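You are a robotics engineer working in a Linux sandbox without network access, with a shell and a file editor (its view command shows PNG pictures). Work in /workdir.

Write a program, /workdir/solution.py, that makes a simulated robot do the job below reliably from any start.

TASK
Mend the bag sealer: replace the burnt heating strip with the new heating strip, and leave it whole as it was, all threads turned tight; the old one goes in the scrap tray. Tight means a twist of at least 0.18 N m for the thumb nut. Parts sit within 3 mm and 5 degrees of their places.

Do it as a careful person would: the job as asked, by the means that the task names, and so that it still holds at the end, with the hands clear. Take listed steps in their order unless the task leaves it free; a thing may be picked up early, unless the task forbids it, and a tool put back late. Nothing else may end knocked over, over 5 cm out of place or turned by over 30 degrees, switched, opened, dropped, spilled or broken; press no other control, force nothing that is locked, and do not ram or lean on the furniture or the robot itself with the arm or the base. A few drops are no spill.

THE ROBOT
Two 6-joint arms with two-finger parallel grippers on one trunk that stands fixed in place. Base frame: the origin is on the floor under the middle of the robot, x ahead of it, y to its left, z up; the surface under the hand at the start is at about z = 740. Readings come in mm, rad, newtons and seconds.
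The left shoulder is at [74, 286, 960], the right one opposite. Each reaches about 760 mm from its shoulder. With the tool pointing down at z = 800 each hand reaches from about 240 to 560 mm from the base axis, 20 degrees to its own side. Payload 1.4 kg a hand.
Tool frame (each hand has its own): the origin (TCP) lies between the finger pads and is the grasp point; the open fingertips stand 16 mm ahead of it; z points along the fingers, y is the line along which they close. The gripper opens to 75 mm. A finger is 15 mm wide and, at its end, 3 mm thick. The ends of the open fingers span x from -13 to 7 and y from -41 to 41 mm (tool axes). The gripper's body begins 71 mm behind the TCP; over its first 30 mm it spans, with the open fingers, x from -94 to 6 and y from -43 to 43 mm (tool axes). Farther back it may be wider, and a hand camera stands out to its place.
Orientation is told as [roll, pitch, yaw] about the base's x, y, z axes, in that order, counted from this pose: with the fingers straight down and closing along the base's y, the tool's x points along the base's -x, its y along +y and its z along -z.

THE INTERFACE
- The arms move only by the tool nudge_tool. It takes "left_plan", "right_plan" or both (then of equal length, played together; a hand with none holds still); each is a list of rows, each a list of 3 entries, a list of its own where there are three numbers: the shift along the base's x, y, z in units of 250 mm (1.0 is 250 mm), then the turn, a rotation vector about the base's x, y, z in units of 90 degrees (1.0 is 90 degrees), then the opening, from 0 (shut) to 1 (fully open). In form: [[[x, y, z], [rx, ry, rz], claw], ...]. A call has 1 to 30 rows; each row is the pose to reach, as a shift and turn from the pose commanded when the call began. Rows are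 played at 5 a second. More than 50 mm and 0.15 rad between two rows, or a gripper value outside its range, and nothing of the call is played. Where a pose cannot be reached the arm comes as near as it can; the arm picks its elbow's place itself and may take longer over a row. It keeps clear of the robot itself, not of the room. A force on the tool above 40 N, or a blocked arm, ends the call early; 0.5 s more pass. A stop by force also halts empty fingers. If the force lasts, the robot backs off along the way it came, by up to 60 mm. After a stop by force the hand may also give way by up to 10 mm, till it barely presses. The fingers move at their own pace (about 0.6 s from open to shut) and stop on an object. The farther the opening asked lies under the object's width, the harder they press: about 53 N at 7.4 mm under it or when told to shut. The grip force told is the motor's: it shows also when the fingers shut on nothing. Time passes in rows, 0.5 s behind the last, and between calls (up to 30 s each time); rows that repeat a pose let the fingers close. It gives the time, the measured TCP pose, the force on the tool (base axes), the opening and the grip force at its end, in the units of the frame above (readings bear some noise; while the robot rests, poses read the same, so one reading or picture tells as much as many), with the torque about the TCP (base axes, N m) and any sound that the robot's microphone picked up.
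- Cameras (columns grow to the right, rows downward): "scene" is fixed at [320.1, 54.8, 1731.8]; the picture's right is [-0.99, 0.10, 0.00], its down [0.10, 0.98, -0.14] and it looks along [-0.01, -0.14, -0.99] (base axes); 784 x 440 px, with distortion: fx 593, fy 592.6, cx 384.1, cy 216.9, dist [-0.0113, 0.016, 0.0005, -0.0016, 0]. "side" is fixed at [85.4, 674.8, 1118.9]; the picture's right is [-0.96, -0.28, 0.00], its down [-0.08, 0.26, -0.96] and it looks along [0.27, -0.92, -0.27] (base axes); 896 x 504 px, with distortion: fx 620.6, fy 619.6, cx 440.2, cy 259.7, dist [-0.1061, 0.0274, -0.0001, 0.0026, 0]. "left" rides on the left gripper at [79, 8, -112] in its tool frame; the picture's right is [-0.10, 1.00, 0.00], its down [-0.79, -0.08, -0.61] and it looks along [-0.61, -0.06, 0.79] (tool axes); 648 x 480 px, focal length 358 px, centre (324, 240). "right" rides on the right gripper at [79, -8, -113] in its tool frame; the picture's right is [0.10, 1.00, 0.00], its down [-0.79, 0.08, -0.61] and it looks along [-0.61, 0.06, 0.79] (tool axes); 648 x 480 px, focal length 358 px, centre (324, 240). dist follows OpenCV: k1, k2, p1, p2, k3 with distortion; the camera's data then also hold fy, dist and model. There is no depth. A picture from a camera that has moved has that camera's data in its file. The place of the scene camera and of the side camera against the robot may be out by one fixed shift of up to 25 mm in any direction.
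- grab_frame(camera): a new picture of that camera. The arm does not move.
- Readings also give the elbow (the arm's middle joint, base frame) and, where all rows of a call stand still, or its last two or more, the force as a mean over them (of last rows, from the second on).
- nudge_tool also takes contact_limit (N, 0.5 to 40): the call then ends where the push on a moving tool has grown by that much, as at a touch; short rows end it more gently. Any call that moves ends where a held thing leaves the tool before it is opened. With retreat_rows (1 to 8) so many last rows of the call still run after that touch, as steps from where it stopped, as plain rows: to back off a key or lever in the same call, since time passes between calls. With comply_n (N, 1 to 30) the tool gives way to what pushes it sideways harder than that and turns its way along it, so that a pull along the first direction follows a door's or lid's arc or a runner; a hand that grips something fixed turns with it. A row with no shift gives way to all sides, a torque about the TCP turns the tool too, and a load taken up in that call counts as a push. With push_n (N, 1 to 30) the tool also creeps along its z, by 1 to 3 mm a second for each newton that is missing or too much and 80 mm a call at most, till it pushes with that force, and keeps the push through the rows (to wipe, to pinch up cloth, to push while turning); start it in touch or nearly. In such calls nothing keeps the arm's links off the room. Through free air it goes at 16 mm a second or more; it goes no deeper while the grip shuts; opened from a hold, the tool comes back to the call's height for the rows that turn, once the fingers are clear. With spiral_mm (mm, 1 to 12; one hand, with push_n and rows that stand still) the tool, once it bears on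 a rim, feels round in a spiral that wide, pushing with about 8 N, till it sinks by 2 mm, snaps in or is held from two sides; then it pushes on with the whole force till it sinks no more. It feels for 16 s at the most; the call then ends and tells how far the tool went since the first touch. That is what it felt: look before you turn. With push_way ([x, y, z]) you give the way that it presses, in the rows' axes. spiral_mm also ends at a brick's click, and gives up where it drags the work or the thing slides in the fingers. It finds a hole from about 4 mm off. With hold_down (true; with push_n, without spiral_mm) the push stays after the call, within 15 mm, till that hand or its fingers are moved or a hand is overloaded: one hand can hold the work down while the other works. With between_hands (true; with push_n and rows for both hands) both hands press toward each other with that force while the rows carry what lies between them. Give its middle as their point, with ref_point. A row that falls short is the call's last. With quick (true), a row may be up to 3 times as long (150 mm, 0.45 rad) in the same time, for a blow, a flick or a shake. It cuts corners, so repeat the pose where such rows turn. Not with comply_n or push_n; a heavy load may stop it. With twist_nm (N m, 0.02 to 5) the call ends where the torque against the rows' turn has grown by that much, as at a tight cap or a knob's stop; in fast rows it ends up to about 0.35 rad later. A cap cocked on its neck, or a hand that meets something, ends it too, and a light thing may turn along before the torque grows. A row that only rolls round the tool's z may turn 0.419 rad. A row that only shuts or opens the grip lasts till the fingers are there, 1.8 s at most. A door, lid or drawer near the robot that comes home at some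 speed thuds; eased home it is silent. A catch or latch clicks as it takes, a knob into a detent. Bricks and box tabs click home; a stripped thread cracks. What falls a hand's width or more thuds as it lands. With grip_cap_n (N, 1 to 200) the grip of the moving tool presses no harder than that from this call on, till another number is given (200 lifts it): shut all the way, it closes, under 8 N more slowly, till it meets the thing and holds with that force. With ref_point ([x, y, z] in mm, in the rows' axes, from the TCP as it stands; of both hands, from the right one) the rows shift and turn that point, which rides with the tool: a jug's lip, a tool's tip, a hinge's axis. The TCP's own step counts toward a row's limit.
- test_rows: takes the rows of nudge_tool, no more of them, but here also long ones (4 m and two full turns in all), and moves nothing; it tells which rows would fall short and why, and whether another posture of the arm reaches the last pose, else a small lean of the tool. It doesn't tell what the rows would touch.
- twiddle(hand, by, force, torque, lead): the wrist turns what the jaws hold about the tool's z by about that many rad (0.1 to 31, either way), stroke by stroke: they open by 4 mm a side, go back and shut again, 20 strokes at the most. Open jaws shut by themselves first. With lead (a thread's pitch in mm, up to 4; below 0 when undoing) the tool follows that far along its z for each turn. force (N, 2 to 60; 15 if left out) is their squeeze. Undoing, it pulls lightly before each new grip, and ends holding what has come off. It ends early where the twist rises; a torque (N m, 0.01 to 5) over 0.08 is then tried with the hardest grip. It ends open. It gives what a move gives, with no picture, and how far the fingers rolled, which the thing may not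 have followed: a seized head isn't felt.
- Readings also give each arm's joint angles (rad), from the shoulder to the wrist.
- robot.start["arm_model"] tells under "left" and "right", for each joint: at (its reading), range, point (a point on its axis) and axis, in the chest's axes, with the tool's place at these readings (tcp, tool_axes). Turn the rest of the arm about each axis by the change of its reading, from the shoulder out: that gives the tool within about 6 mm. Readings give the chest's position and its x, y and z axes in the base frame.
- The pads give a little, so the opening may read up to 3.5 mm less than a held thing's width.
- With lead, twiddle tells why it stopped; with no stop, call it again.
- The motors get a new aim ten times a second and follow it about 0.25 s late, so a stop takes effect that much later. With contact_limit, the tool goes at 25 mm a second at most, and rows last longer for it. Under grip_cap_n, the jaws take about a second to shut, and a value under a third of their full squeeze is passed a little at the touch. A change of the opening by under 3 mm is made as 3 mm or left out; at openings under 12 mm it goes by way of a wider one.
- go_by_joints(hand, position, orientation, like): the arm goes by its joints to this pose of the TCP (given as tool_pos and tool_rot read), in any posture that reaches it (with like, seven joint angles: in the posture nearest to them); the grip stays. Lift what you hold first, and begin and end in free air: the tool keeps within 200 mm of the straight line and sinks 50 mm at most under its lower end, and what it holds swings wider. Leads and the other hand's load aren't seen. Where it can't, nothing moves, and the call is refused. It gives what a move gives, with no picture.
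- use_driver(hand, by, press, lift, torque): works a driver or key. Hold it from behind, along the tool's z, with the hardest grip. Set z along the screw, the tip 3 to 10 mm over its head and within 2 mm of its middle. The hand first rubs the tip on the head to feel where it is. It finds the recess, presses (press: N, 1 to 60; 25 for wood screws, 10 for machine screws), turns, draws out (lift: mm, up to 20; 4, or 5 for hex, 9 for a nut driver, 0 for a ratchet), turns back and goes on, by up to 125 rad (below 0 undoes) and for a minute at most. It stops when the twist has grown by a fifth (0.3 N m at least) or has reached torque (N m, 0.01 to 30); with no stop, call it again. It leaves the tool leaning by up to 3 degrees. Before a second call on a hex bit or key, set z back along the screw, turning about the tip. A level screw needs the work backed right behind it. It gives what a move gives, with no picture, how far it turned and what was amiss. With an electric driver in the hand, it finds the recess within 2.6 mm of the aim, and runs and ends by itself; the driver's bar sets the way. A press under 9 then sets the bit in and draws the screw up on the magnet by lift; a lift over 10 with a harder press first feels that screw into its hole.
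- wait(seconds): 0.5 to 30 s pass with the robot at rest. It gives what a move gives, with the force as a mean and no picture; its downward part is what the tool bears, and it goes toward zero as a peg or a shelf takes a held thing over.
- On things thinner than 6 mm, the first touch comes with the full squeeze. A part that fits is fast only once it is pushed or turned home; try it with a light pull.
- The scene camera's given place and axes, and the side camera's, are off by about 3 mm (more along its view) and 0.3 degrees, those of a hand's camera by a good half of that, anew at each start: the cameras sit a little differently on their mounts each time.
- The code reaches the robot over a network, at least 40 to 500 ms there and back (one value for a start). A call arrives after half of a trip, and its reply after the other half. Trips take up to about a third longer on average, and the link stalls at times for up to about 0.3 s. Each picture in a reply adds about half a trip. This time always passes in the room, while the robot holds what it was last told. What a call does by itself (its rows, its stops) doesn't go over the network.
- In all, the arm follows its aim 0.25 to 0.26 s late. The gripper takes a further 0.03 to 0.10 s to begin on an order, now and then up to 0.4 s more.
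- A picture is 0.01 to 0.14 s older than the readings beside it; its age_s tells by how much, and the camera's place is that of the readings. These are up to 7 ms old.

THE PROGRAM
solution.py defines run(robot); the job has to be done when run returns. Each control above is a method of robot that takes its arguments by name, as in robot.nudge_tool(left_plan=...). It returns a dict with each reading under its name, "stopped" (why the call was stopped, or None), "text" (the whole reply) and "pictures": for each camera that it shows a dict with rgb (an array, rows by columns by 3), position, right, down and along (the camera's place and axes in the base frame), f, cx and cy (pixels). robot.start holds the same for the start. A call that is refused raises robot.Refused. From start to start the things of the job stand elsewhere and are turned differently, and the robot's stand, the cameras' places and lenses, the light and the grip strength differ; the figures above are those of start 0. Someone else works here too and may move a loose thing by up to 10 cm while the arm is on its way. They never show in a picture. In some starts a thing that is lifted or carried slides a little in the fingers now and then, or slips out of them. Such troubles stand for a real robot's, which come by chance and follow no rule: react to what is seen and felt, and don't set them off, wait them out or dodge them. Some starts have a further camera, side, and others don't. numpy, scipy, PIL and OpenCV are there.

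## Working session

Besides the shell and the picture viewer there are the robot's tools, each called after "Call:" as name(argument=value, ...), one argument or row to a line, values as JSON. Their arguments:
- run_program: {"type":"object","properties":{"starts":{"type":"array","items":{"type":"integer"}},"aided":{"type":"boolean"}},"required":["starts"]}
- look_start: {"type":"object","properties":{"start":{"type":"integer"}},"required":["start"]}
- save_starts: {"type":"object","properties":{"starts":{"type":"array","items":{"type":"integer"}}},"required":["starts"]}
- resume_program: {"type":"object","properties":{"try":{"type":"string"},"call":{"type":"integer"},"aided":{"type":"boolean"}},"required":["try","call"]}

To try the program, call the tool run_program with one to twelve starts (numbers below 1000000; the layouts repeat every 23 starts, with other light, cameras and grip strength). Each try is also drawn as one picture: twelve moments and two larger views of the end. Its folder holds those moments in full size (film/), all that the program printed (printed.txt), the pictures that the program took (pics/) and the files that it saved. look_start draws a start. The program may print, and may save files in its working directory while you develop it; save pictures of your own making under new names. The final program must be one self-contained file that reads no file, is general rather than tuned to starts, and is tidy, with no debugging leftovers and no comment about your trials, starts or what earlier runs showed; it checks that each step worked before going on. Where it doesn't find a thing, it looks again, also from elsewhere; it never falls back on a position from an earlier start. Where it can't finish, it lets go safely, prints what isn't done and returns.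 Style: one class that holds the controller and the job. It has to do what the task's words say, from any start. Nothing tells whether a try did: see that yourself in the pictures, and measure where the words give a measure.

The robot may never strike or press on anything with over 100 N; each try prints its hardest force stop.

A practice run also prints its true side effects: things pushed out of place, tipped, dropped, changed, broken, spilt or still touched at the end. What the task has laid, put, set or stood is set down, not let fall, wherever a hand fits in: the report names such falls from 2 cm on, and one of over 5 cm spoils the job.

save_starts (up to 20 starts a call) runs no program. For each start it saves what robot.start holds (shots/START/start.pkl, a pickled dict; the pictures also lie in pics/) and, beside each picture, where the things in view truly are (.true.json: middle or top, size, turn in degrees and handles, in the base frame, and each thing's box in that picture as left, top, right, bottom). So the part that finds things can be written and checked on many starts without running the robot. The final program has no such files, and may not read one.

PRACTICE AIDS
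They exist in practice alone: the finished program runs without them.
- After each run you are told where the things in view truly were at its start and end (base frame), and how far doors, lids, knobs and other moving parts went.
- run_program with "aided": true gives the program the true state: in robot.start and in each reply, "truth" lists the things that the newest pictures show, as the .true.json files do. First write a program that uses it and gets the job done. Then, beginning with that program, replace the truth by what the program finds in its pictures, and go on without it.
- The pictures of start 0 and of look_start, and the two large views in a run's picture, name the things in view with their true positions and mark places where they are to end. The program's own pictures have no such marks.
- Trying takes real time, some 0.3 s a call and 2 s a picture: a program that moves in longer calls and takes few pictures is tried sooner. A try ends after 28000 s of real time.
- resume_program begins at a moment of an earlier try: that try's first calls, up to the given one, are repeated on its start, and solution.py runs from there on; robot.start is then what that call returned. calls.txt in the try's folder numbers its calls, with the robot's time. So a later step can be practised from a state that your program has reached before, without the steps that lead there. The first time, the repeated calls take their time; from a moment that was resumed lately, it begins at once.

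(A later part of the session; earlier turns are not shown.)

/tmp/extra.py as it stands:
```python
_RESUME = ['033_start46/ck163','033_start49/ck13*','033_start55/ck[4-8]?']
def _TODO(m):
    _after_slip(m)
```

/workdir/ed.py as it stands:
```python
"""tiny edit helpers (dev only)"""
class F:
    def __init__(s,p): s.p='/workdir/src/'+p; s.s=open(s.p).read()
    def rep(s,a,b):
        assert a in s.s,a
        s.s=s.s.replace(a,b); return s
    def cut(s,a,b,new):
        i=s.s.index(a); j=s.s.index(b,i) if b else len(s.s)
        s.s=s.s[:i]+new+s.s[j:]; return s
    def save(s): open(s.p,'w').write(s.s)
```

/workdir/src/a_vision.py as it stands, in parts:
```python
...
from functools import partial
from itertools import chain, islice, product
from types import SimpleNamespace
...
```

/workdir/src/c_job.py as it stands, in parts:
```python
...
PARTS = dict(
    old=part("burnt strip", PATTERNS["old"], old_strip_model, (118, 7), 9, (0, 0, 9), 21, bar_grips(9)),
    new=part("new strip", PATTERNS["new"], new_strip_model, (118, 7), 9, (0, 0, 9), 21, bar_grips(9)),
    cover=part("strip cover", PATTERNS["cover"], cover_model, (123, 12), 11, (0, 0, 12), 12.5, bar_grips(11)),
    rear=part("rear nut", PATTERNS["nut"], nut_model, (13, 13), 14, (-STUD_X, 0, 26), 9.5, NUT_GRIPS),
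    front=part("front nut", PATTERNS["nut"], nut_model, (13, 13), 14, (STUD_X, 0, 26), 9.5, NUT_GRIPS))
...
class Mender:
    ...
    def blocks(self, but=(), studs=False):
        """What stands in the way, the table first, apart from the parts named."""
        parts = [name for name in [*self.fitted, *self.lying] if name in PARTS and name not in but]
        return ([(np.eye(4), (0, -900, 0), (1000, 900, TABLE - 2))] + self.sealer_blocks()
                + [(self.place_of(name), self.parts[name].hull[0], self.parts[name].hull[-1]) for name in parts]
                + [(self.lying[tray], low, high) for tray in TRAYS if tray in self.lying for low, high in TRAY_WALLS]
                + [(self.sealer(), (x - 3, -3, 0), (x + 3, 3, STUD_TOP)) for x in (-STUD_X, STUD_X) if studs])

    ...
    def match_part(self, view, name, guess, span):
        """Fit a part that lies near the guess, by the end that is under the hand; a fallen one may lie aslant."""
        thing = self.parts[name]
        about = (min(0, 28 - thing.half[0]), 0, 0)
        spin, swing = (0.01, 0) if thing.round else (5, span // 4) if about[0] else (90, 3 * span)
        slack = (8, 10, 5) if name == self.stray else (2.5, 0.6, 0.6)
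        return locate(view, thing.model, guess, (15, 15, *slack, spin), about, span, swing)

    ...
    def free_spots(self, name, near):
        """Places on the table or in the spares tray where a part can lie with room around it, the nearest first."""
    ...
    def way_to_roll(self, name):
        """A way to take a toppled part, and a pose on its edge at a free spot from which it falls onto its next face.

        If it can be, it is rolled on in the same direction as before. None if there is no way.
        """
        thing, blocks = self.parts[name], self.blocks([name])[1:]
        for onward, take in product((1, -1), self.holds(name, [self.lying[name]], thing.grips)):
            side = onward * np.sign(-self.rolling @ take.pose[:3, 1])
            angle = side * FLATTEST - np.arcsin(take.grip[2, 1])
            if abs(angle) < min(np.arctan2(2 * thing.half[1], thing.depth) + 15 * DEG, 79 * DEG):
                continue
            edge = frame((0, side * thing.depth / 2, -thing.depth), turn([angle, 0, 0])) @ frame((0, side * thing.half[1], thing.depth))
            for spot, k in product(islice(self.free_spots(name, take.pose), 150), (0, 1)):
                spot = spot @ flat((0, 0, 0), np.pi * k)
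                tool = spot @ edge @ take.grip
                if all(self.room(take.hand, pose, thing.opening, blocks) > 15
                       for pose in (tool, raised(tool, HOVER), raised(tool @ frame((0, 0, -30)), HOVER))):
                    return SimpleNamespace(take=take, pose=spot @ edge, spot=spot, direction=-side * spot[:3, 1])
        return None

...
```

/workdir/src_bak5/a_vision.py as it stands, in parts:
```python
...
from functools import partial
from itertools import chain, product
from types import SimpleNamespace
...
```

```bash
cd /workdir; grep -E "EXAMINED|roll|SETBACK|STRAY|spot|> " runs/037_start49/log.txt | cut -c1-300 | head -60; echo; grep -E "EXAMINED|roll|SETBACK|STRAY|spot|> " runs/036_start46/log.txt | cut -c1-300 | head -40
```

```text
 375.3 #139 > regroup
 375.3 #139 > regroup
 375.3 #139 > find_things
 378.6 #140   nudge r n12 d[-159.6 -218.1   84.9] r[  0.6   2.  -81.3]  -> [246.2, -330.1, 989.2] F[1.1, -0.2, -0.1] M[0.03, -0.01, -0.01] w0.0 42N 
 378.6 #143    STRAY cover (123, 5.5) [ 526.7 -104.9  764. ] [-0. -0. 82.] truth []
 378.6 #143 > recover
 378.6 #143 > examine cover
 378.6 #143 !! SETBACK examine the strip cover isn't where it seemed to be
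 378.6 #143 > regroup
 378.6 #143 > regroup
 378.6 #143 > find_things
 378.6 #146    STRAY cover (123, 12) [450.7 -92.1 826. ] [-0.  -0.  82.1] truth []
 405.1 #148   nudge l n4 d[ 32.5  21.1 -48.4] r[  9.  -18.    6.4]  -> [264.8, 421.9, 948.3] F[0.3, -0.6, -0.3] M[-0.01, 0.01, 0.0] w74.8 0N 
 410.4 #150   nudge l n19 d[  21.  -168.4   -1.2] r[ -0.2  -0.1 -41.6]  -> [285.8, 252.3, 947.4] F[0.5, -0.4, -0.3] M[-0.01, -0.01, 0.0] w74.8 0N 
 412.8 #152   nudge l n6 d[   3.9 -165.7   -0.4] r[ -0.2   0.1 -31.9]  -> [289.9, 87.4, 945.5] F[0.6, 0.6, 0.5] M[-0.03, -0.02, 0.04] w74.8 0N 
 415.8 #154   nudge l n8 d[136.1 169.2   1.5] r[ 0.3 -0.1 35.8]  -> [426.2, 254.8, 947.4] F[-0.3, 0.1, -0.4] M[0.03, -0.01, 0.01] w74.8 0N 
 418.4 #156   nudge l n6 d[   3.4 -165.8   -0.4] r[  0.2   0.3 -22.7]  -> [427.3, 89.8, 948.1] F[-0.8, 1.3, 0.2] M[-0.06, 0.04, 0.0] w74.8 0N 
 421.1 #158   nudge l n6 d[ -23.7 -159.3   -1.1] r[ -0.1  -0.2 -17.7]  -> [406.5, -69.8, 947.7] F[-3.2, 2.5, -1.7] M[0.0, 0.01, 0.02] w74.8 0N 
 425.6 #160   nudge l n16 d[-176.5  471.2   44.9] r[ 4.2 20.5 70.6]  -> [229.3, 399.0, 991.0] F[-0.5, -0.3, 0.2] M[-0.01, 0.02, 0.0] w74.8 0N 
 427.7 #161   nudge r n6 d[ 31.8 -83.  -41. ] r[ -4.8 -19.1 -29.6]  -> [278.7, -413.8, 950.4] F[0.2, 0.3, 0.2] M[0.02, -0.04, 0.03] w74.8 0N 
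 430.3 #163   nudge r n7 d[ 12.6 174.3  -2.2] r[-0.1 -0.1 41.8]  -> [288.9, -238.8, 943.2] F[-0.3, -0.4, 0.9] M[-0.02, 0.01, -0.01] w74.8 0N 
 432.8 #165   nudge r n6 d[ -2.8 168.1   5. ] r[ 0.1 -0.1 32.2]  -> [286.9, -74.3, 950.8] F[0.7, -0.8, -1.2] M[0.02, 0.0, -0.01] w74.8 0N 
 435.1 #167   nudge r n5 d[141.6   3.6  -2.6] r[ -0.1   0.  -12.9]  -> [425.7, -68.3, 950.4] F[-0.6, -0.2, -0.3] M[0.0, 0.0, 0.0] w74.8 0N 
 437.6 #169   nudge r n6 d[-29.6 156.2  -2.2] r[-0.1  0.3 16.7]  -> [397.9, 86.8, 946.7] F[-1.3, -0.7, -0.8] M[0.01, 0.01, 0.01] w74.8 0N 
 437.6 #170 > recover
 437.6 #170 > examine cover
 439.9 #171   nudge r n3 d[0. 0. 0.] r[ 0. -0.  0.]  -> [398.1, 87.6, 949.0] F[0.0, -0.2, -0.2] M[0.04, 0.0, -0.01] w43.8 0N 
 442.5 #172   nudge r n9 d[  44.9 -238.2  -65.2] r[-8.8  1.1 33.9]  -> [446.3, -151.4, 882.6] F[1.3, 1.4, -0.4] M[-0.03, 0.03, -0.03] w43.8 0N 
 442.5 #173    EXAMINED cover (123, 12) 11  [434.4 -97.6 826. ] [ 0.   0.  81.4]
 442.5 #173 > way_to_roll cover
 442.5 #173    roll None cpu 6.02
 442.5 #173 > park cover
 442.5 #173 > way_to_park cover
 442.5 #173    spot right [375. -20. 751.] [ 0.   0.  81.2] cpu 1.17
 442.5 #173 > approach cover
 455.6 #174   nudge r n3 d[0. 0. 0.] r[ 0. -0.  0.]  -> [444.8, -150.7, 881.7] F[-0.1, 0.1, 0.3] M[-0.02, 0.01, 0.05] w31.9 0N 
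 456.8 #175   nudge r n2 d[-20.6  -5.2 -21. ] r[ 0.2 -0.  -0.4]  -> [425.9, -157.1, 859.9] F[0.4, 1.1, -0.2] M[-0.01, -0.01, -0.02] w31.9 0N 
 458.6 #177   nudge r n2 d[3.  6.9 1.6] r[ 0.2 -0.6 -0.6]  -> [425.6, -149.6, 861.6] F[-1.3, -0.4, 0.6] M[-0.01, 0.02, -0.03] w31.9 0N 
 460.5 #179   nudge r n2 d[ 1.7 -1.7 -9.5] r[ 5.4 -0.8 -0.4]  -> [427.5, -148.7, 851.5] F[-0.1, -0.2, 0.1] M[-0.03, -0.01, 0.0] w31.9 0N 
 461.7 #180   nudge r n2 d[ 0.7 -1.3  0.4] r[ 0.2 -0.  -0.1]  -> [428.4, -150.7, 851.6] F[0.3, 0.9, 0.6] M[-0.02, 0.0, 0.01] w31.9 0N 
 463.6 #181   nudge r n5 d[  0.3  -0.3 -15.7] r[0.1 0.1 0.4] {'contact_limit': 15} -> [428.7, -151.0, 839.9] F[-0.1, -0.5, -0.2] M[-0.02, -0.02, 0.01] w31.9 0N 
 464.8 #182   nudge r n2 d[ 0.   0.  -3.5] r[-0. -0. -0.] {'contact_limit': 15} -> [429.3, -151.2, 837.2] F[0.4, 0.0, 0.1] M[-0.03, 0.01, 0.0] w31.9 0N 
 466.4 #183   nudge r n3 d[0. 0. 0.] r[ 0. -0.  0.]  -> [429.2, -151.0, 836.9] F[-0.4, 0.7, 1.5] M[-0.06, 0.0, -0.01] w22.9 60N 
 466.4 #183 > lift
 469.7 #184   nudge r n13 d[ 0.   0.4 46. ] r[ 0.6 -0.7  0.2]  -> [426.0, -152.7, 876.0] F[0.3, -0.7, -1.3] M[-0.06, -0.03, -0.03] w22.9 59N 
 469.7 #184 > put
 472.6 #185   nudge r n9 d[-62.7  75.  -89.6] r[-5.3  1.4 -0. ]  -> [364.5, -80.2, 791.7] F[-0.2, 0.2, -0.7] M[-0.03, -0.01, 0.0] w22.9 59N 
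 474.8 #187   nudge r n3 d[  0.    6.3 -17.5] r[2.3 0.7 0.7]  -> [365.4, -72.4, 775.4] F[-1.5, 0.1, 0.4] M[-0.04, 0.03, 0.04] w22.9 59N 
 476.6 #188   nudge r n5 d[ -0.5  -0.8 -15.7] r[0.2 0.3 0. ] {'contact_limit': 15} -> [369.1, -66.8, 763.4] F[0.3, -0.7, 0.5] M[0.18, 0.01, -0.03] w22.9 59N 
 477.9 #189   nudge r n2 d[ 0.  0. -4.] r[-0.  0.  0.] {'contact_limit': 15} -> [369.1, -66.8, 762.4] F[0.5, -0.1, 3.8] M[0.07, 0.04, 0.03] w22.9 59N 
 479.0 #190   nudge r n2 d[ 0.  0. -3.] r[-0.  0.  0.] {'contact_limit': 15} -> [369.1, -66.7, 762.1] F[-1.0, -0.3, 6.8] M[0.05, 0.1, 0.05] w22.9 59N 
 480.2 #191   nudge r n2 d[4.6 7.2 9.9] r[ 1.5 -0.6  0.2]  -> [369.3, -65.7, 763.6] F[-0.6, -0.6, 0.0] M[-0.03, -0.01, 0.01] w22.9 59N 
 482.2 #192   nudge r n3 d[0. 0. 0.] r[ 0. -0.  0.]  -> [369.7, -65.4, 762.4] F[-0.4, -1.0, -0.1] M[-0.01, 0.0, -0.02] w31.9 0N 
 483.8 #193   nudge r n4 d[ 0.5  1.2 28.3] r[0.  0.1 0. ]  -> [370.2, -63.6, 785.9] F[0.6, 1.0, 0.7] M[-0.01, 0.01, 0.01] w31.9 0N 
 483.8 #193 > recover
 483.8 #193 > examine cover
 485.6 #194   nudge r n3 d[ -6.3 -11.1  17.1] r[-14.6   2.5  -1.1]  -> [365.3, -73.5, 807.9] F[-0.3, 0.1, 0.3] M[-0.02, 0.02, 0.02] w43.8 0N 
 485.6 #195    EXAMINED cover (123, 12) 11  [378.1  -9.8 751. ] [ 0.   0.  82.2]
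 485.6 #195 > way_to_roll cover
 485.6 #195    roll ('left', '[381.7  56.3 759.4] [160.    0.   82.2]', '[374.6 313.2 753.7] [-80.    0.    6.2]', array([-0.11,  0.99,  0.  ])) cpu 0.85

 442.9 #163 > regroup
 442.9 #163 > regroup
 442.9 #163 > find_things
 442.9 #166    STRAY old (118, 4.5) [419.   -9.8 763.3] [ 0.1 -4.6 80.6] truth []
 442.9 #166 > recover
 442.9 #166 > examine old
 464.5 #167   nudge l n18 d[ 200.5 -328.5 -174.3] r[   0.7    3.3 -122.9]  -> [423.5, 70.1, 822.0] F[-0.6, 0.6, 0.4] M[-0.04, 0.01, 0.0] w31.6 0N 
 464.5 #168    EXAMINED old (118, 4.5) 14  [418.1 -11.1 763.4] [   0.     4.6 -100.5]
 464.5 #168 > way_to_roll old
 464.5 #168    roll ('left', '[430.6  56.  773. ] [180.    5.4  79.5]', '[432.7 308.3 750.9] [ 60.    0.  -53.3]', array([-0.8, -0.6, -0. ])) cpu 0.73
 464.5 #168 > approach old
 471.7 #169   nudge l n3 d[ 0. -0. -0.] r[-0. -0.  0.]  -> [423.0, 68.7, 822.3] F[0.1, 0.7, -0.3] M[0.03, -0.01, -0.02] w19.7 0N 
 473.2 #170   nudge l n3 d[  3.5  -1.1 -20.8] r[-9.8  1.2 -1. ]  -> [426.4, 65.8, 799.5] F[0.0, 0.9, -0.3] M[0.05, 0.0, -0.03] w19.7 0N 
 475.6 #172   nudge l n2 d[  0.8   2.4 -11.5] r[-1.4 -0.2  0.6]  -> [429.5, 67.4, 790.3] F[0.8, -1.0, 0.1] M[0.01, 0.01, 0.02] w19.7 0N 
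 476.9 #173   nudge l n2 d[-1.   1.1 -0.8] r[0.2 0.5 0.1]  -> [427.9, 68.6, 789.5] F[0.5, -0.6, 0.0] M[-0.01, 0.0, 0.0] w19.7 0N 
 479.1 #174   nudge l n6 d[ -0.1   0.4 -19.3] r[0.2 0.  0.2] {'contact_limit': 15} -> [429.7, 67.7, 772.6] F[0.0, 0.2, 1.0] M[0.0, -0.03, -0.03] w19.7 0N 
 480.4 #175   nudge l n2 d[ 0.  -0.  -2.9] r[ 0.  0. -0.] {'contact_limit': 15} -> [428.6, 68.7, 769.2] F[-0.8, 0.0, 1.1] M[-0.01, -0.02, -0.01] w19.7 0N 
 482.3 #176   nudge l n3 d[ 0.  0. -0.] r[-0. -0.  0.]  -> [429.0, 68.4, 768.7] F[0.2, -0.3, 0.9] M[0.08, -0.01, -0.01] w8.2 53N 
 482.3 #176 > lift
 485.1 #177   nudge l n9 d[ 1.4 -1.1 29.9] r[-0.2 -0.2  0.1]  -> [427.3, 70.7, 791.5] F[0.2, -0.7, -1.7] M[0.01, -0.04, -0.02] w8.2 53N 
 485.1 #177 > put
 490.6 #178   nudge l n21 d[-42.1 297.8 -22.1] r[ 12.9 -61.4  38.6]  -> [388.1, 367.3, 773.2] F[0.0, -0.3, 0.5] M[0.01, 0.0, 0.0] w8.2 53N 
 493.2 #180   nudge l n3 d[ -1.9   0.4 -15.9] r[-0.6  0.6  0.3]  -> [384.9, 368.1, 757.1] F[-1.2, -0.2, -0.1] M[-0.01, 0.03, 0.01] w8.2 53N 
 495.2 #181   nudge l n5 d[  0.6  -0.2 -15. ] r[-0.4 -0.1  0. ] {'contact_limit': 15} -> [384.6, 367.4, 741.8] F[0.1, -0.1, 0.7] M[-0.01, 0.05, 0.01] w8.2 53N 
 496.6 #182   nudge l n2 d[-1.5 -0.3 -0.5] r[-0.3  0.   0.1]  -> [384.5, 367.2, 741.9] F[1.3, -0.4, -0.6] M[0.04, 0.08, 0.02] w8.2 53N 
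 498.2 #183   nudge l n3 d[0. 0. 0.] r[ 0. -0. -0.]  -> [387.5, 368.2, 746.8] F[0.8, -0.6, 0.6] M[0.03, -0.01, 0.06] w20.1 0N 
 501.0 #184   nudge l n9 d[-20.8 -10.7  19.6] r[ 0.2 -1.4  0.8]  -> [363.6, 356.5, 760.1] F[0.2, 0.1, 0.3] M[0.02, 0.01, -0.02] w20.1 0N 
 502.8 #185   nudge l n4 d[ 0.  -0.1 27.8] r[ 0. -0. -0.]  -> [365.2, 355.7, 789.0] F[-0.3, 0.3, -0.5] M[-0.02, -0.04, 0.0] w20.1 0N 
 502.8 #185 > recover
 502.8 #185 > examine old
 505.8 #186   nudge l n10 d[20.  11.2 17.7] r[-29.9  54.5   5.2]  -> [383.8, 366.9, 807.6] F[-1.3, -0.2, 0.4] M[0.01, -0.04, 0.01] w32.0 0N 
 505.8 #187    EXAMINED old (118, 7) 9 upright [441.  327.2 749. ] [  0.    0.  -51.1]
 505.8 #187 > park old
 505.8 #187 > way_to_park old
 505.8 #187    spot left [435. 325. 749.] [  0.    0.  -53.3] cpu 0.71
 505.8 #187 > approach old
 512.6 #188   nudge l n2 d[  4.4  15.7 -20.8] r[-0.5 -0.   2. ]  -> [387.7, 382.9, 788.2] F[0.3, 0.5, 0.2] M[0.01, 0.0, 0.0] w37.1 0N 
 515.1 #190   nudge l n3 d[  1.1  -0.5 -16.5] r[ 0.1 -0.1 -0.2]  -> [390.7, 382.4, 772.9] F[-0.3, -0.3, 0.9] M[0.02, -0.01, 0.02] w37.1 0N 
 517.0 #191   nudge l n5 d[ -0.9  -0.  -15.1] r[0.  0.2 0. ] {'contact_limit': 15} -> [390.8, 382.3, 756.9] F[0.8, 0.2, -0.1] M[0.02, 0.0, 0.0] w37.1 0N 
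 518.9 #192   nudge l n3 d[ 0.  0. -0.] r[ 0. -0.  0.]  -> [390.0, 382.0, 755.8] F[-0.2, 0.5, -0.2] M[0.0, 0.01, 0.02] w12.9 53N 
```

```bash
cd /workdir; grep -vE "locate" runs/037_start49/log.txt | awk '/#195/,0' | cut -c1-250 | head -120
```

```text
 485.6 #195    EXAMINED cover (123, 12) 11  [378.1  -9.8 751. ] [ 0.   0.  82.2]
 485.6 #195 > way_to_roll cover
 485.6 #195    roll ('left', '[381.7  56.3 759.4] [160.    0.   82.2]', '[374.6 313.2 753.7] [-80.    0.    6.2]', array([-0.11,  0.99,  0.  ])) cpu 0.85
 485.6 #195 > approach cover
 493.8 #196   nudge r n12 d[-119.3 -256.8  184.1] r[ -0.    2.6 -81.3]  -> [242.8, -331.7, 988.6] F[0.6, -0.4, -0.5] M[-0.01, 0.01, 0.02] w43.8 0N 
 495.4 #197   nudge l n3 d[-0. -0.  0.] r[-0. -0.  0.]  -> [229.4, 400.1, 991.0] F[0.5, 0.1, 0.0] M[0.01, 0.02, -0.03] w32.2 0N 
 499.9 #198   nudge l n18 d[ 156.9 -338.2 -204.2] r[  19.3  -15.6 -119.6]  -> [386.2, 63.7, 787.0] F[-0.6, 0.1, -0.1] M[-0.01, 0.03, 0.03] w32.2 0N 
 501.7 #200   nudge l n2 d[  5.9  -8.3 -13.4] r[-0.3 -0.  -0.3]  -> [391.6, 55.9, 774.0] F[0.3, 1.0, 0.3] M[-0.01, 0.0, 0.02] w32.2 0N 
 503.5 #202   nudge l n2 d[ -0.8   0.3 -10.6] r[-0.4 -0.1 -0.1]  -> [393.3, 55.2, 770.4] F[-1.0, -1.2, 4.2] M[0.02, 0.03, 0.02] w32.2 0N 
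 504.8 #203   nudge l n2 d[-1.1  0.4 -3.5] r[ 0.1  0.7 -0. ]  -> [393.1, 55.0, 769.9] F[-1.2, 1.2, 4.2] M[0.04, 0.04, -0.01] w32.2 0N 
 505.9 #204   nudge l n2 d[-0.9  0.4 -2.9] r[-0.1  0.6  0. ]  -> [393.8, 55.5, 769.6] F[-1.4, 0.2, 6.5] M[0.03, 0.08, 0.01] w32.2 0N 
 507.1 #205   nudge l n2 d[-1.2  0.2 -2.7] r[-0.3  0.2 -0.1]  -> [393.9, 55.5, 769.4] F[-2.4, 0.6, 9.1] M[0.02, 0.16, 0.05] w32.2 0N 
 509.1 #206   nudge l n6 d[ -1.2   0.2 -18.7] r[-0.3  0.2 -0. ] {'contact_limit': 15} -> [399.3, 53.2, 768.7] F[-4.7, 0.8, 16.6] M[0.06, 0.28, 0.04] w32.2 0N 
 510.8 #207   nudge l n4 d[ 0. -0. -8.] r[0. 0. 0.] {'contact_limit': 15} -> [399.4, 53.2, 768.2] F[-7.2, 1.5, 19.9] M[0.09, 0.35, 0.03] w32.2 0N 
 510.8 #207 !! SETBACK approach the fingers don't get around the strip cover
 510.8 #207 > regroup
 510.8 #207 > regroup
 512.2 #208   nudge l n3 d[0. 0. 0.] r[-0.  0.  0.]  -> [407.0, 51.7, 770.3] F[-4.4, 2.0, 19.4] M[0.09, 0.38, 0.04] w41.8 0N 
 514.6 #209   nudge l n8 d[15.8 -4.1 59.3] r[-0.5 -4.2  0.3]  -> [401.8, 52.1, 783.2] F[-0.5, -0.5, 0.3] M[-0.01, -0.02, 0.0] w42.3 0N 
 514.6 #209 > find_things
 519.1 #210   nudge l n18 d[-172.3  349.4  208.1] r[-21.3  18.8 119.2]  -> [229.6, 401.3, 994.4] F[0.0, -0.3, -0.4] M[0.01, -0.01, 0.01] w42.3 0N 
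 519.1 #213    shift [  0.68 -13.2    3.72] mount [0.54 0.06 1.45] [-1.62 -0.29 -1.07] {'spares': '[268. -72. 744.] [ 0.  0. 90.]', 'scrap': '[372. 188. 744.] [0. 0. 0.]', 'front': '[490.5  88.3 754. ] [-0. -0.  0.]', 'new': '[272.  -71.1 753. ] [-0.
 519.1 #213    STRAY cover (123, 5.5) [390.2 -15.3 764. ] [-0.   0.  83.6] truth []
 519.1 #213 CHECKPOINT regroup 213
 519.1 #213 CHECKPOINT regroup 213
 519.1 #213 > recover
 519.1 #213 > examine cover
 533.3 #214   nudge r n13 d[ 139.   260.4 -174. ] r[-0.1 -2.8 83.2]  -> [383.1, -72.7, 815.0] F[-1.8, -0.6, -0.3] M[0.01, -0.01, 0.01] w33.9 0N 
 533.3 #215    EXAMINED cover (123, 12) 11  [390.2 -14.5 751. ] [ 0.   0.  82.8]
 533.3 #215 > way_to_roll cover
 533.3 #215    roll ('left', '[393.1  51.6 759.4] [160.    0.   82.8]', '[389.6 313.2 753.7] [-80.    0.    6.2]', array([-0.11,  0.99,  0.  ])) cpu 0.6
 533.3 #215 > approach cover
 540.9 #216   nudge r n13 d[-137.8 -258.3  175.6] r[  0.3   2.6 -82.5]  -> [247.0, -327.3, 990.7] F[0.4, 0.4, -1.0] M[0.0, -0.04, -0.01] w33.9 0N 
 542.6 #217   nudge l n3 d[-0. -0.  0.] r[-0. -0.  0.]  -> [230.4, 400.9, 994.6] F[-0.6, -0.1, -0.3] M[0.0, 0.01, -0.04] w32.2 0N 
 547.0 #218   nudge l n18 d[ 168.2 -344.9 -207.6] r[  19.1  -15.8 -119. ]  -> [397.3, 56.3, 788.6] F[0.0, 0.5, 0.6] M[0.02, 0.01, 0.0] w32.2 0N 
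 548.9 #220   nudge l n2 d[  6.3  -4.6 -15. ] r[ 0.4 -0.1 -0.1]  -> [404.2, 51.4, 771.9] F[0.0, -0.2, -0.1] M[0.0, -0.03, -0.01] w32.2 0N 
 550.6 #222   nudge l n2 d[  1.9  -1.6 -14. ] r[-0.1 -0.1 -0.1]  -> [410.5, 48.1, 769.6] F[-2.8, 1.0, 5.9] M[-0.01, 0.11, -0.05] w32.2 0N 
 552.6 #224   nudge l n3 d[  5.5  -2.6 -21.5] r[ 0.2  1.1 -0.7]  -> [425.8, 40.2, 768.5] F[-4.0, 0.0, 14.2] M[-0.01, 0.23, 0.0] w32.2 0N 
 554.0 #225   nudge l n3 d[ -7.    3.6 -15. ] r[0.1 3.  0.4]  -> [426.0, 40.5, 767.9] F[-6.6, 1.5, 18.6] M[0.0, 0.32, -0.04] w31.9 0N 
 555.4 #226   nudge l n3 d[ -6.6   3.2 -13.5] r[-0.4  2.2  0.2]  -> [425.8, 40.4, 767.1] F[-6.4, 1.0, 25.0] M[-0.01, 0.35, -0.01] w31.9 0N 
 556.8 #227   nudge l n3 d[ -6.4   3.1 -12.8] r[-0.3  2.1  0.3]  -> [426.0, 40.6, 766.1] F[-8.2, 0.9, 29.4] M[0.04, 0.48, -0.01] w31.9 0N 
 558.8 #228   nudge l n9 d[ -6.3   3.  -28.2] r[-0.1  1.7  0.3] {'contact_limit': 15} -> [425.1, 43.2, 770.5] F[-0.6, -0.8, 0.5] M[0.03, 0.0, -0.01] w32.2 0N ['stops so far: 1, the hardest at 41 N', 'stopped in row 7 (left hand): the force on the too
 561.4 #229   nudge l n15 d[-11.3   3.1 -51.7] r[-2.   1.7  0.3] {'contact_limit': 15} -> [423.6, 41.6, 761.9] F[-0.5, -0.2, -0.8] M[0.05, 0.01, -0.02] w32.2 0N ['stops so far: 1, the hardest at 41 N', "stopped in row 9 (left hand): the force on the 
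 561.4 #229 !! SETBACK approach the fingers don't get around the strip cover
 561.4 #229 > regroup
 561.4 #229 > regroup
 562.8 #230   nudge l n3 d[0. 0. 0.] r[-0.  0.  0.]  -> [425.8, 40.0, 762.7] F[-1.0, -0.8, 1.5] M[0.02, 0.02, -0.01] w41.8 0N ['stops so far: 1, the hardest at 41 N']
 564.4 #231   nudge l n4 d[ 2.1 -1.5 28.9] r[-0.5 -0.8 -0. ]  -> [425.7, 39.0, 783.7] F[-0.3, -0.4, -0.4] M[0.02, -0.02, 0.03] w42.3 0N ['stops so far: 1, the hardest at 41 N']
 564.4 #231 > find_things
 568.8 #232   nudge l n18 d[-195.7  362.1  206.4] r[-21.9  16.2 119.8]  -> [231.9, 400.0, 995.8] F[-0.1, -0.7, -0.5] M[0.0, -0.03, 0.0] w42.3 0N ['stops so far: 1, the hardest at 41 N']
 568.8 #235    shift [  0.68 -13.2    3.72] mount [0.54 0.06 1.45] [-1.62 -0.29 -1.07] {'spares': '[268. -72. 744.] [ 0.  0. 90.]', 'scrap': '[372. 188. 744.] [0. 0. 0.]', 'front': '[490.3  88.3 754. ] [-0. -0.  0.]', 'new': '[272.  -71.1 753. ] [-0.
 568.8 #235    STRAY cover (123, 5.5) [410.6 -26.3 764. ] [-0.  -0.  79.8] truth []
 581.0 #237   nudge l n4 d[ 32.7  19.8 -48.8] r[  8.5 -17.3   6.1]  -> [264.1, 420.4, 947.9] F[0.6, 0.6, -0.5] M[0.03, 0.02, -0.06] w75.1 0N ['stops so far: 1, the hardest at 41 N']
 586.1 #239   nudge l n19 d[  21.7 -167.    -0.8] r[  0.   -0.  -41.8]  -> [288.0, 252.0, 943.9] F[0.3, 0.6, 0.4] M[0.02, -0.03, -0.01] w75.1 0N ['stops so far: 1, the hardest at 41 N']
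 588.6 #241   nudge l n6 d[   1.7 -165.4    3.1] r[ -0.2   0.1 -31.5]  -> [287.2, 91.7, 946.6] F[-0.2, 0.5, -0.2] M[-0.03, 0.0, 0.04] w75.1 0N ['stops so far: 1, the hardest at 41 N']
 591.5 #243   nudge l n8 d[138.8 164.9   0.4] r[ 0.2 -0.3 35.7]  -> [424.0, 253.2, 947.9] F[0.2, 0.0, -0.2] M[-0.01, 0.01, 0.0] w75.1 0N ['stops so far: 1, the hardest at 41 N']
 594.0 #245   nudge l n6 d[   5.6 -164.2   -0.9] r[  0.1   0.4 -22.4]  -> [432.3, 86.2, 948.0] F[1.0, -0.1, 1.1] M[-0.01, 0.07, 0.04] w75.1 0N ['stops so far: 1, the hardest at 41 N']
 596.5 #247   nudge l n6 d[ -28.7 -155.7   -1. ] r[ -0.1  -0.1 -17.9]  -> [401.2, -68.0, 949.2] F[-0.6, 0.7, -0.5] M[0.02, -0.01, -0.02] w75.1 0N ['stops so far: 1, the hardest at 41 N']
 601.0 #249   nudge l n16 d[-171.2  469.4   43.4] r[ 4.3 20.5 70.3]  -> [228.6, 403.0, 988.0] F[1.0, 0.0, -0.6] M[-0.02, -0.01, 0.02] w75.1 0N ['stops so far: 1, the hardest at 41 N']
 603.0 #250   nudge r n6 d[ 31.  -85.8 -42.5] r[ -4.9 -19.6 -30.3]  -> [280.1, -414.0, 949.2] F[0.1, -0.9, -1.1] M[-0.01, -0.01, 0.03] w74.5 0N ['stops so far: 1, the hardest at 41 N']
 605.6 #252   nudge r n7 d[ 11.2 174.5  -1. ] r[ 0.  -0.1 41.7]  -> [288.7, -240.3, 948.3] F[-0.8, -0.2, -0.4] M[0.01, 0.01, -0.03] w74.5 0N ['stops so far: 1, the hardest at 41 N']
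 608.2 #254   nudge r n6 d[ -2.6 169.6  -0.1] r[-0.1  0.2 32. ]  -> [287.0, -74.6, 947.0] F[-0.8, 0.8, 0.0] M[-0.01, -0.01, -0.02] w74.5 0N ['stops so far: 1, the hardest at 41 N']
 610.5 #256   nudge r n5 d[141.5   3.9   1.2] r[  0.    0.1 -12.9]  -> [427.9, -64.4, 947.7] F[-2.7, -0.4, -1.2] M[-0.01, 0.01, 0.0] w74.5 0N ['stops so far: 1, the hardest at 41 N']
 612.9 #258   nudge r n6 d[-31.8 152.3   0.5] r[-0.3  0.3 16.8]  -> [399.2, 84.6, 949.4] F[-1.4, -1.9, 0.2] M[0.01, 0.01, -0.02] w74.5 0N ['stops so far: 1, the hardest at 41 N']
 612.9 #259 CHECKPOINT regroup 259
 612.9 #259 CHECKPOINT regroup 259
 612.9 #259 > recover
 612.9 #259 > examine cover
 617.3 #260   nudge r n14 d[-153.9 -415.6   41.2] r[ -8.4  18.3 -47.3]  -> [242.9, -329.0, 989.1] F[0.9, -0.6, -0.1] M[-0.03, 0.01, -0.02] w74.5 0N ['stops so far: 1, the hardest at 41 N']
 618.9 #261   nudge l n3 d[-0. -0.  0.] r[-0. -0.  0.]  -> [228.8, 403.2, 988.3] F[-1.4, -0.5, 0.7] M[0.0, -0.03, 0.02] w34.2 0N ['stops so far: 1, the hardest at 41 N']
 623.3 #262   nudge l n18 d[ 199.3 -353.9 -170.5] r[ -15.3  -21.5 -121. ]  -> [432.0, 50.5, 821.2] F[0.1, 0.0, -0.2] M[-0.03, -0.02, -0.03] w34.2 0N ['stops so far: 1, the hardest at 41 N']
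 623.3 #263    EXAMINED cover (123, 12) 11  [410.  -49.9 751. ] [   0.    0. -100.]
 623.3 #263 > way_to_roll cover
 623.3 #263    roll ('left', '[415.1  16.3 759.5] [156.   0.  80.]', '[404.5 314.2 753.1] [-84.    0.    6.2]', array([-0.11,  0.99,  0.  ])) cpu 0.5
 623.3 #263 > approach cover
 631.1 #264   nudge l n11 d[-11.3 -28.9 -34.4] r[ 16.5 -26.    4. ]  -> [417.3, 19.4, 787.9] F[-0.4, 0.0, -0.1] M[0.01, -0.03, 0.01] w31.0 0N ['stops so far: 1, the hardest at 41 N']
 631.1 #265 !! SETBACK approach the strip cover isn't where it was
```

View /workdir/runs/037_start49/film.png

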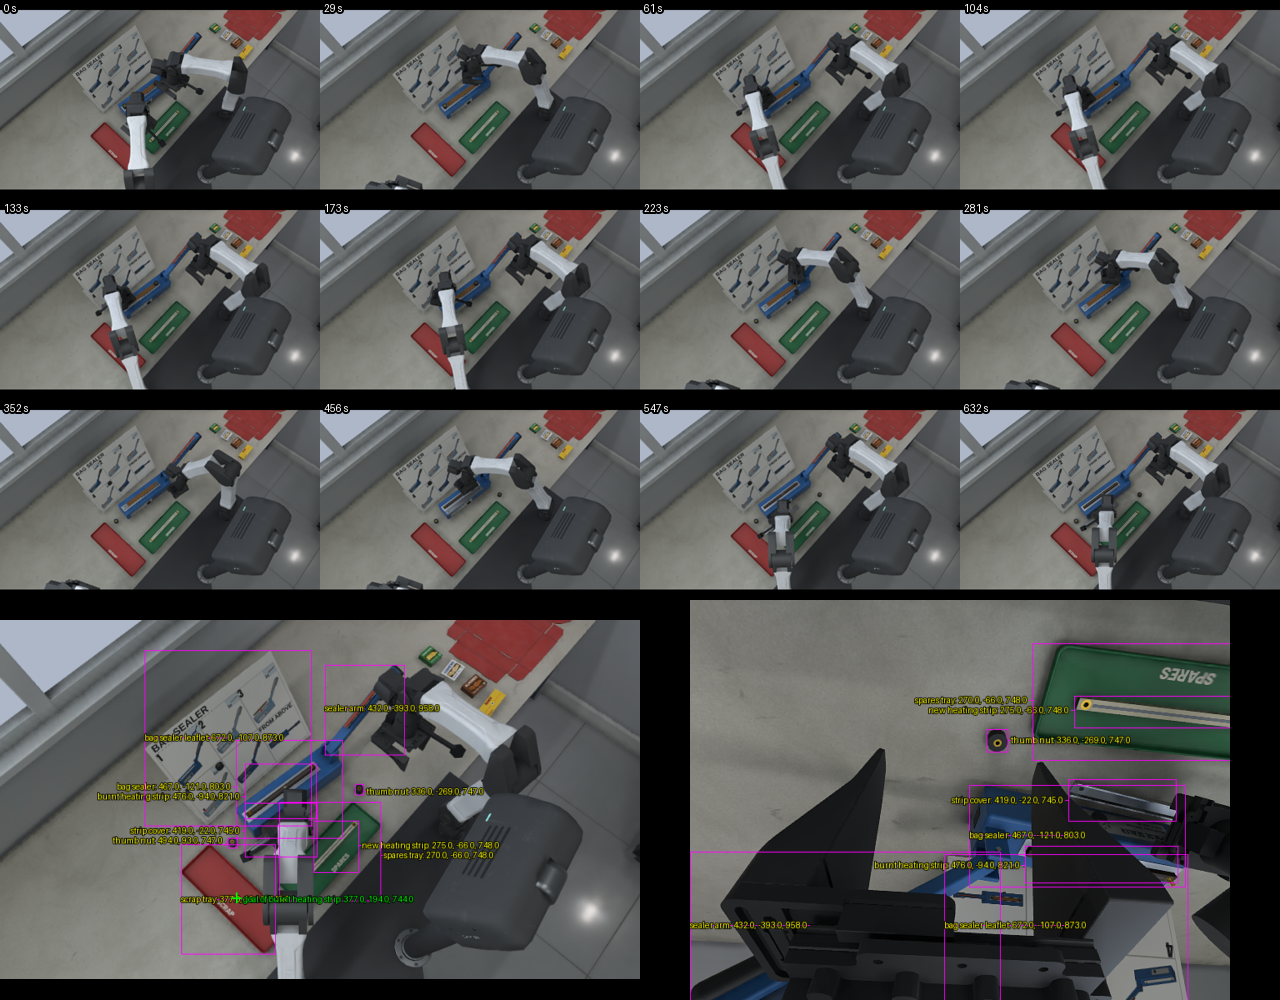

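```bash
cd /workdir; grep -E "locate" runs/037_start49/log.txt | awk '$2=="#195"||$2=="#199"||$2=="#201"||$2=="#219"||$2=="#221"||$2=="#223"||$2=="#265"||$2=="#176"||$2=="#178"||$2=="#186"' | cut -c1-250; cat mont.py; cat res.sh; cat build.sh
```

```text
 456.8 #176   locate 26 contour_model span 8 share 0.65 chg [ 7.04 -2.23 -2.58 -1.51 -1.88 -0.08] sd [0.56 0.33 1.68 1.95 0.46 0.05]
 458.6 #178   locate 27 contour_model span 8 share 0.63 chg [-0.55  0.19 -1.19 -3.15 -5.42 -0.54] sd [0.15 0.06 0.48 0.85 0.49 0.08]
 472.6 #186   locate 28 contour_model span 6 share 0.84 chg [-4.32 -0.26 -0.48 -0.59  2.69 -0.58] sd [0.15 0.14 0.57 0.62 0.66 0.13]
 472.6 #186   locate 29 contour_model span 30 share 0.73 chg [-3.41 -0.06 -1.95 -1.54  4.96 -0.11] sd [0.19 0.22 0.85 0.75 1.02 0.2 ]
 485.6 #195   locate 30 cover_model span 30 share 0.33 chg [  0.42 -26.93   0.31   0.17   0.04   0.89] sd [15.    0.47  8.   10.    5.    0.24]
 485.6 #195   locate 31 contour_model span 30 share 0.51 chg [18.94 -5.84  5.37 -3.06 -4.1   0.84] sd [1.29 0.39 4.58 1.09 2.15 0.07]
 485.6 #195   locate 32 contour_model span 30 share 0.82 chg [10.57 -3.1  -2.32 -2.05  0.27  0.96] sd [0.11 0.05 0.62 1.57 0.49 0.04]
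 499.9 #199   locate 33 contour_model span 8 share 0.8 chg [  4.69   6.49 -13.33   2.    -0.11  -0.02] sd [0.34 0.84 1.91 3.04 0.51 0.14]
 501.7 #201   locate 34 contour_model span 8 share 0.77 chg [-0.46 -1.09  1.35 -0.61 -0.61 -0.15] sd [0.24 0.72 1.62 3.02 0.46 0.13]
 547.0 #219   locate 49 contour_model span 8 share 0.79 chg [  4.09   6.13 -12.58   3.58   0.39   0.18] sd [0.35 0.92 2.17 3.12 0.57 0.15]
 548.9 #221   locate 50 contour_model span 8 share 0.85 chg [  1.53   2.5  -15.69   1.    -0.52  -0.22] sd [0.24 0.68 1.69 2.59 0.46 0.12]
 550.6 #223   locate 51 contour_model span 8 share 0.83 chg [ 2.75  8.41 -4.08 -1.18 -0.62 -0.42] sd [0.21 0.7  1.49 2.87 0.47 0.13]
 631.1 #265   locate 66 contour_model span 8 share 0.52 chg [ 0.34  2.63 -9.35 13.6  -0.67  0.27] sd [0.23 0.19 0.61 1.04 0.55 0.11]
 631.1 #265   locate 67 contour_model span 30 share 0.52 chg [ 0.34  2.63 -9.35 13.6  -0.67  0.27] sd [0.23 0.19 0.61 1.04 0.55 0.11]
import sys,cv2,numpy as np
def mont(files,cols,out,scale=1.0):
    ims=[cv2.imread(f) if isinstance(f,str) else f for f in files]
    h=max(i.shape[0] for i in ims); w=max(i.shape[1] for i in ims)
    rows=(len(ims)+cols-1)//cols
    M=np.zeros((rows*h,cols*w,3),np.uint8)
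    for k,i in enumerate(ims):
        M[k//cols*h:k//cols*h+i.shape[0],k%cols*w:k%cols*w+i.shape[1]]=i
    if scale!=1: M=cv2.resize(M,None,fx=scale,fy=scale,interpolation=cv2.INTER_AREA if scale<1 else cv2.INTER_CUBIC)
    cv2.imwrite(out,M)
if __name__=='__main__':
    mont(sys.argv[4:],int(sys.argv[2]),sys.argv[1],float(sys.argv[3]))
#!/bin/bash
# res.sh "'015_start4/ck149', ..." 'python body using m'   -> builds solution.py for resume_program
cd /workdir
{ echo "_RESUME = [$1]"; echo "def _TODO(m):"; echo "$2" | sed 's/^/    /'; } > /tmp/extra.py
./build.sh /tmp/extra.py
#!/bin/bash
# build.sh [final | extra.py]
cd /workdir
cat src/a_vision.py src/b_arm.py src/c_job.py src/d_run.py > solution.py
if [ "$1" != final ]; then cat src/z_dev.py $1 >> solution.py; fi
python -m py_compile solution.py
```

```bash
cd /workdir; r=runs/037_start49; python mont.py v/a.png 2 1 $r/fit032.jpg $r/fit033.jpg $r/fit034.jpg $r/fit050.jpg
```

```text
(no output)
```

View /workdir/v/a.png

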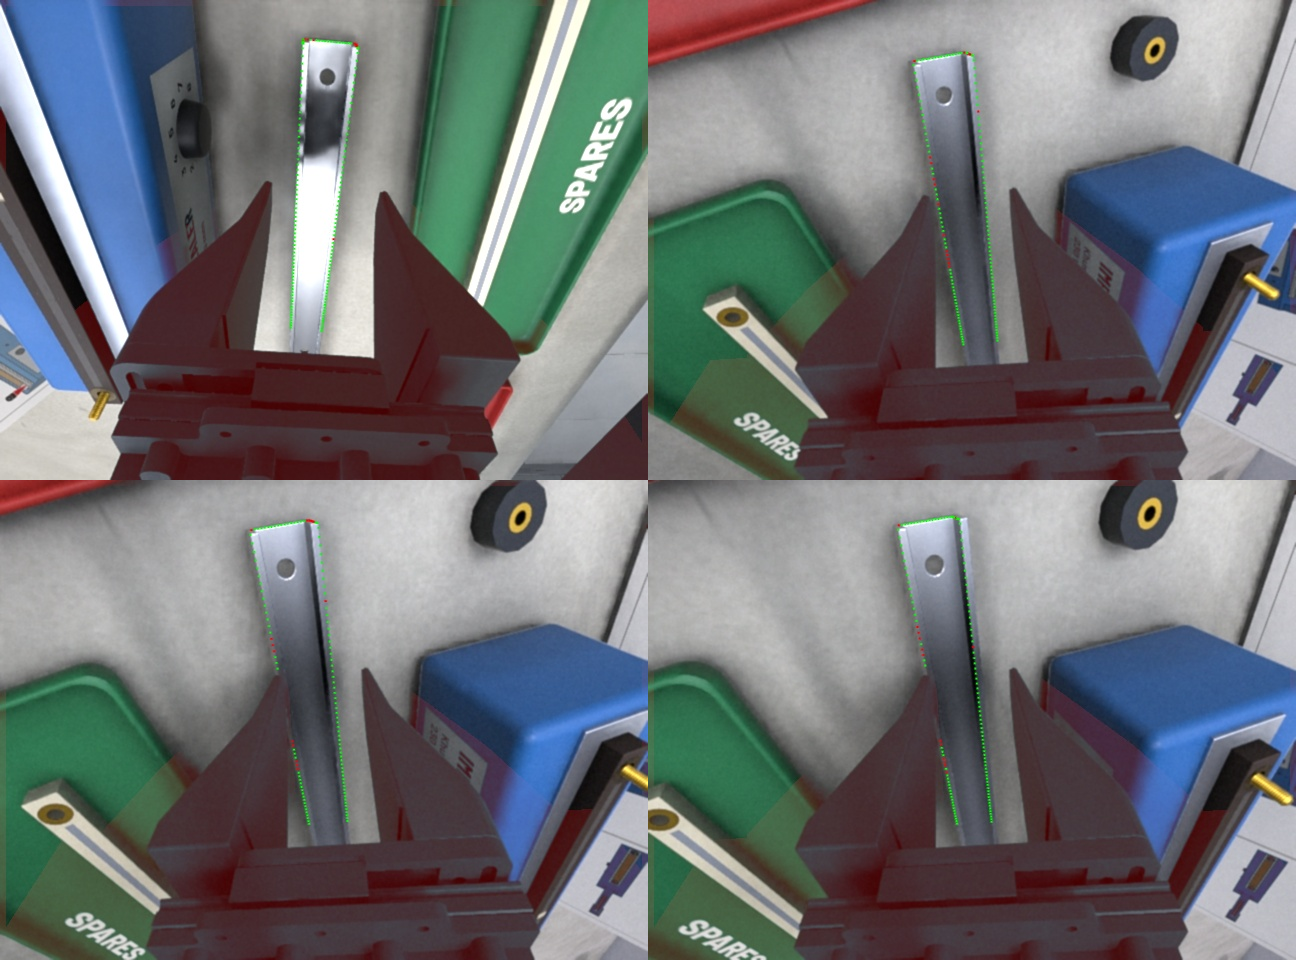

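```bash
cd /workdir; cat > e9.py <<'EOF'
from ed import F
f=F('c_job.py')
f.rep('''        """Fit a part that lies near the guess, by the end that is under the hand; a fallen one may lie aslant."""''',
'''        """Fit a part that lies near the guess, by the end that is under the hand.

        A fallen one may lie aslant, but the bare outline of a toppled one doesn't tell that.
        """''')
f.rep('''        slack = (8, 10, 5) if name == self.stray else (2.5, 0.6, 0.6)
''','''        slack = (0.2, 0.2, 0.1) if thing is not PARTS[name] else (8, 10, 5) if name == self.stray else (2.5, 0.6, 0.6)
''')
f.rep('''        thing, blocks = self.parts[name], self.blocks([name])[1:]
        for onward''','''        thing, blocks, spots = self.parts[name], self.blocks([name])[1:], list(self.free_spots(name, self.lying[name]))
        for onward''')
f.rep('''product(islice(self.free_spots(name, take.pose), 150), (0, 1))''','''product(spots[::len(spots) // 250 + 1], (0, 1))''')
f.save()
F('a_vision.py').rep('chain, islice, product','chain, product').save()
EOF
python e9.py; ./res.sh "'033_start46/ck163','033_start49/ck13*','033_start55/ck[4-8]?'" "_after_slip(m)"
```

```text
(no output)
```

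Call:
resume_program(
  try="033_start49",
  call=140,
)

```text
start 49: the program ran to its end; ended at 427 s after 31 calls; force stops 0; side effects: none; picture: runs/039_start49/film.png
truly, at the start (base frame, mm): bag sealer middle [467.0, -121.0, 803.0], turned -98.0 degrees; new heating strip middle [275.0, -66.0, 748.0], turned -90.0 degrees; strip cover middle [475.0, -94.0, 823.0], turned -98.0 degrees; thumb nut middle [490.0, 13.0, 836.0], turned -98.0 degrees; thumb nut middle [460.0, -201.0, 836.0], turned -98.0 degrees; scrap tray top [377.0, 194.0, 744.0], turned 180.0 degrees; sealer arm middle [432.0, -393.0, 958.0], turned to 140.0 degrees (shut 0.0, open 140.0); spares tray middle [270.0, -66.0, 748.0], turned -90.0 degrees; scrap tray middle [377.0, 194.0, 748.0], turned 180.0 degrees; bag sealer leaflet middle [672.0, -107.0, 873.0], turned -93.0 degrees
truly, at the end (base frame, mm): bag sealer middle [466.0, -121.0, 803.0], turned -98.0 degrees; new heating strip middle [275.0, -66.0, 748.0], turned -90.0 degrees; strip cover middle [443.0, -88.0, 820.0], turned -98.0 degrees; thumb nut middle [494.0, 93.0, 747.0], turned 156.0 degrees; thumb nut middle [336.0, -269.0, 747.0], turned -45.0 degrees; burnt heating strip middle [475.0, -94.0, 821.0], turned -98.0 degrees; scrap tray top [377.0, 194.0, 744.0], turned 180.0 degrees; scrap tray middle [377.0, 194.0, 748.0], turned 180.0 degrees; spares tray middle [270.0, -66.0, 748.0], turned -90.0 degrees; bag sealer leaflet middle [672.0, -107.0, 873.0], turned -93.0 degrees
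truly, parts that move: sealer arm turns from 0 (shut) to 140 (open) degrees: 140 at the start, 140 to 140 on the way, 140 at the end
resume 033_start49/ck139.pkl 96.1
Setback the strip cover isn't where it seemed to be
Setback the strip cover isn't where it seemed to be
stray cover
cpu 13
```

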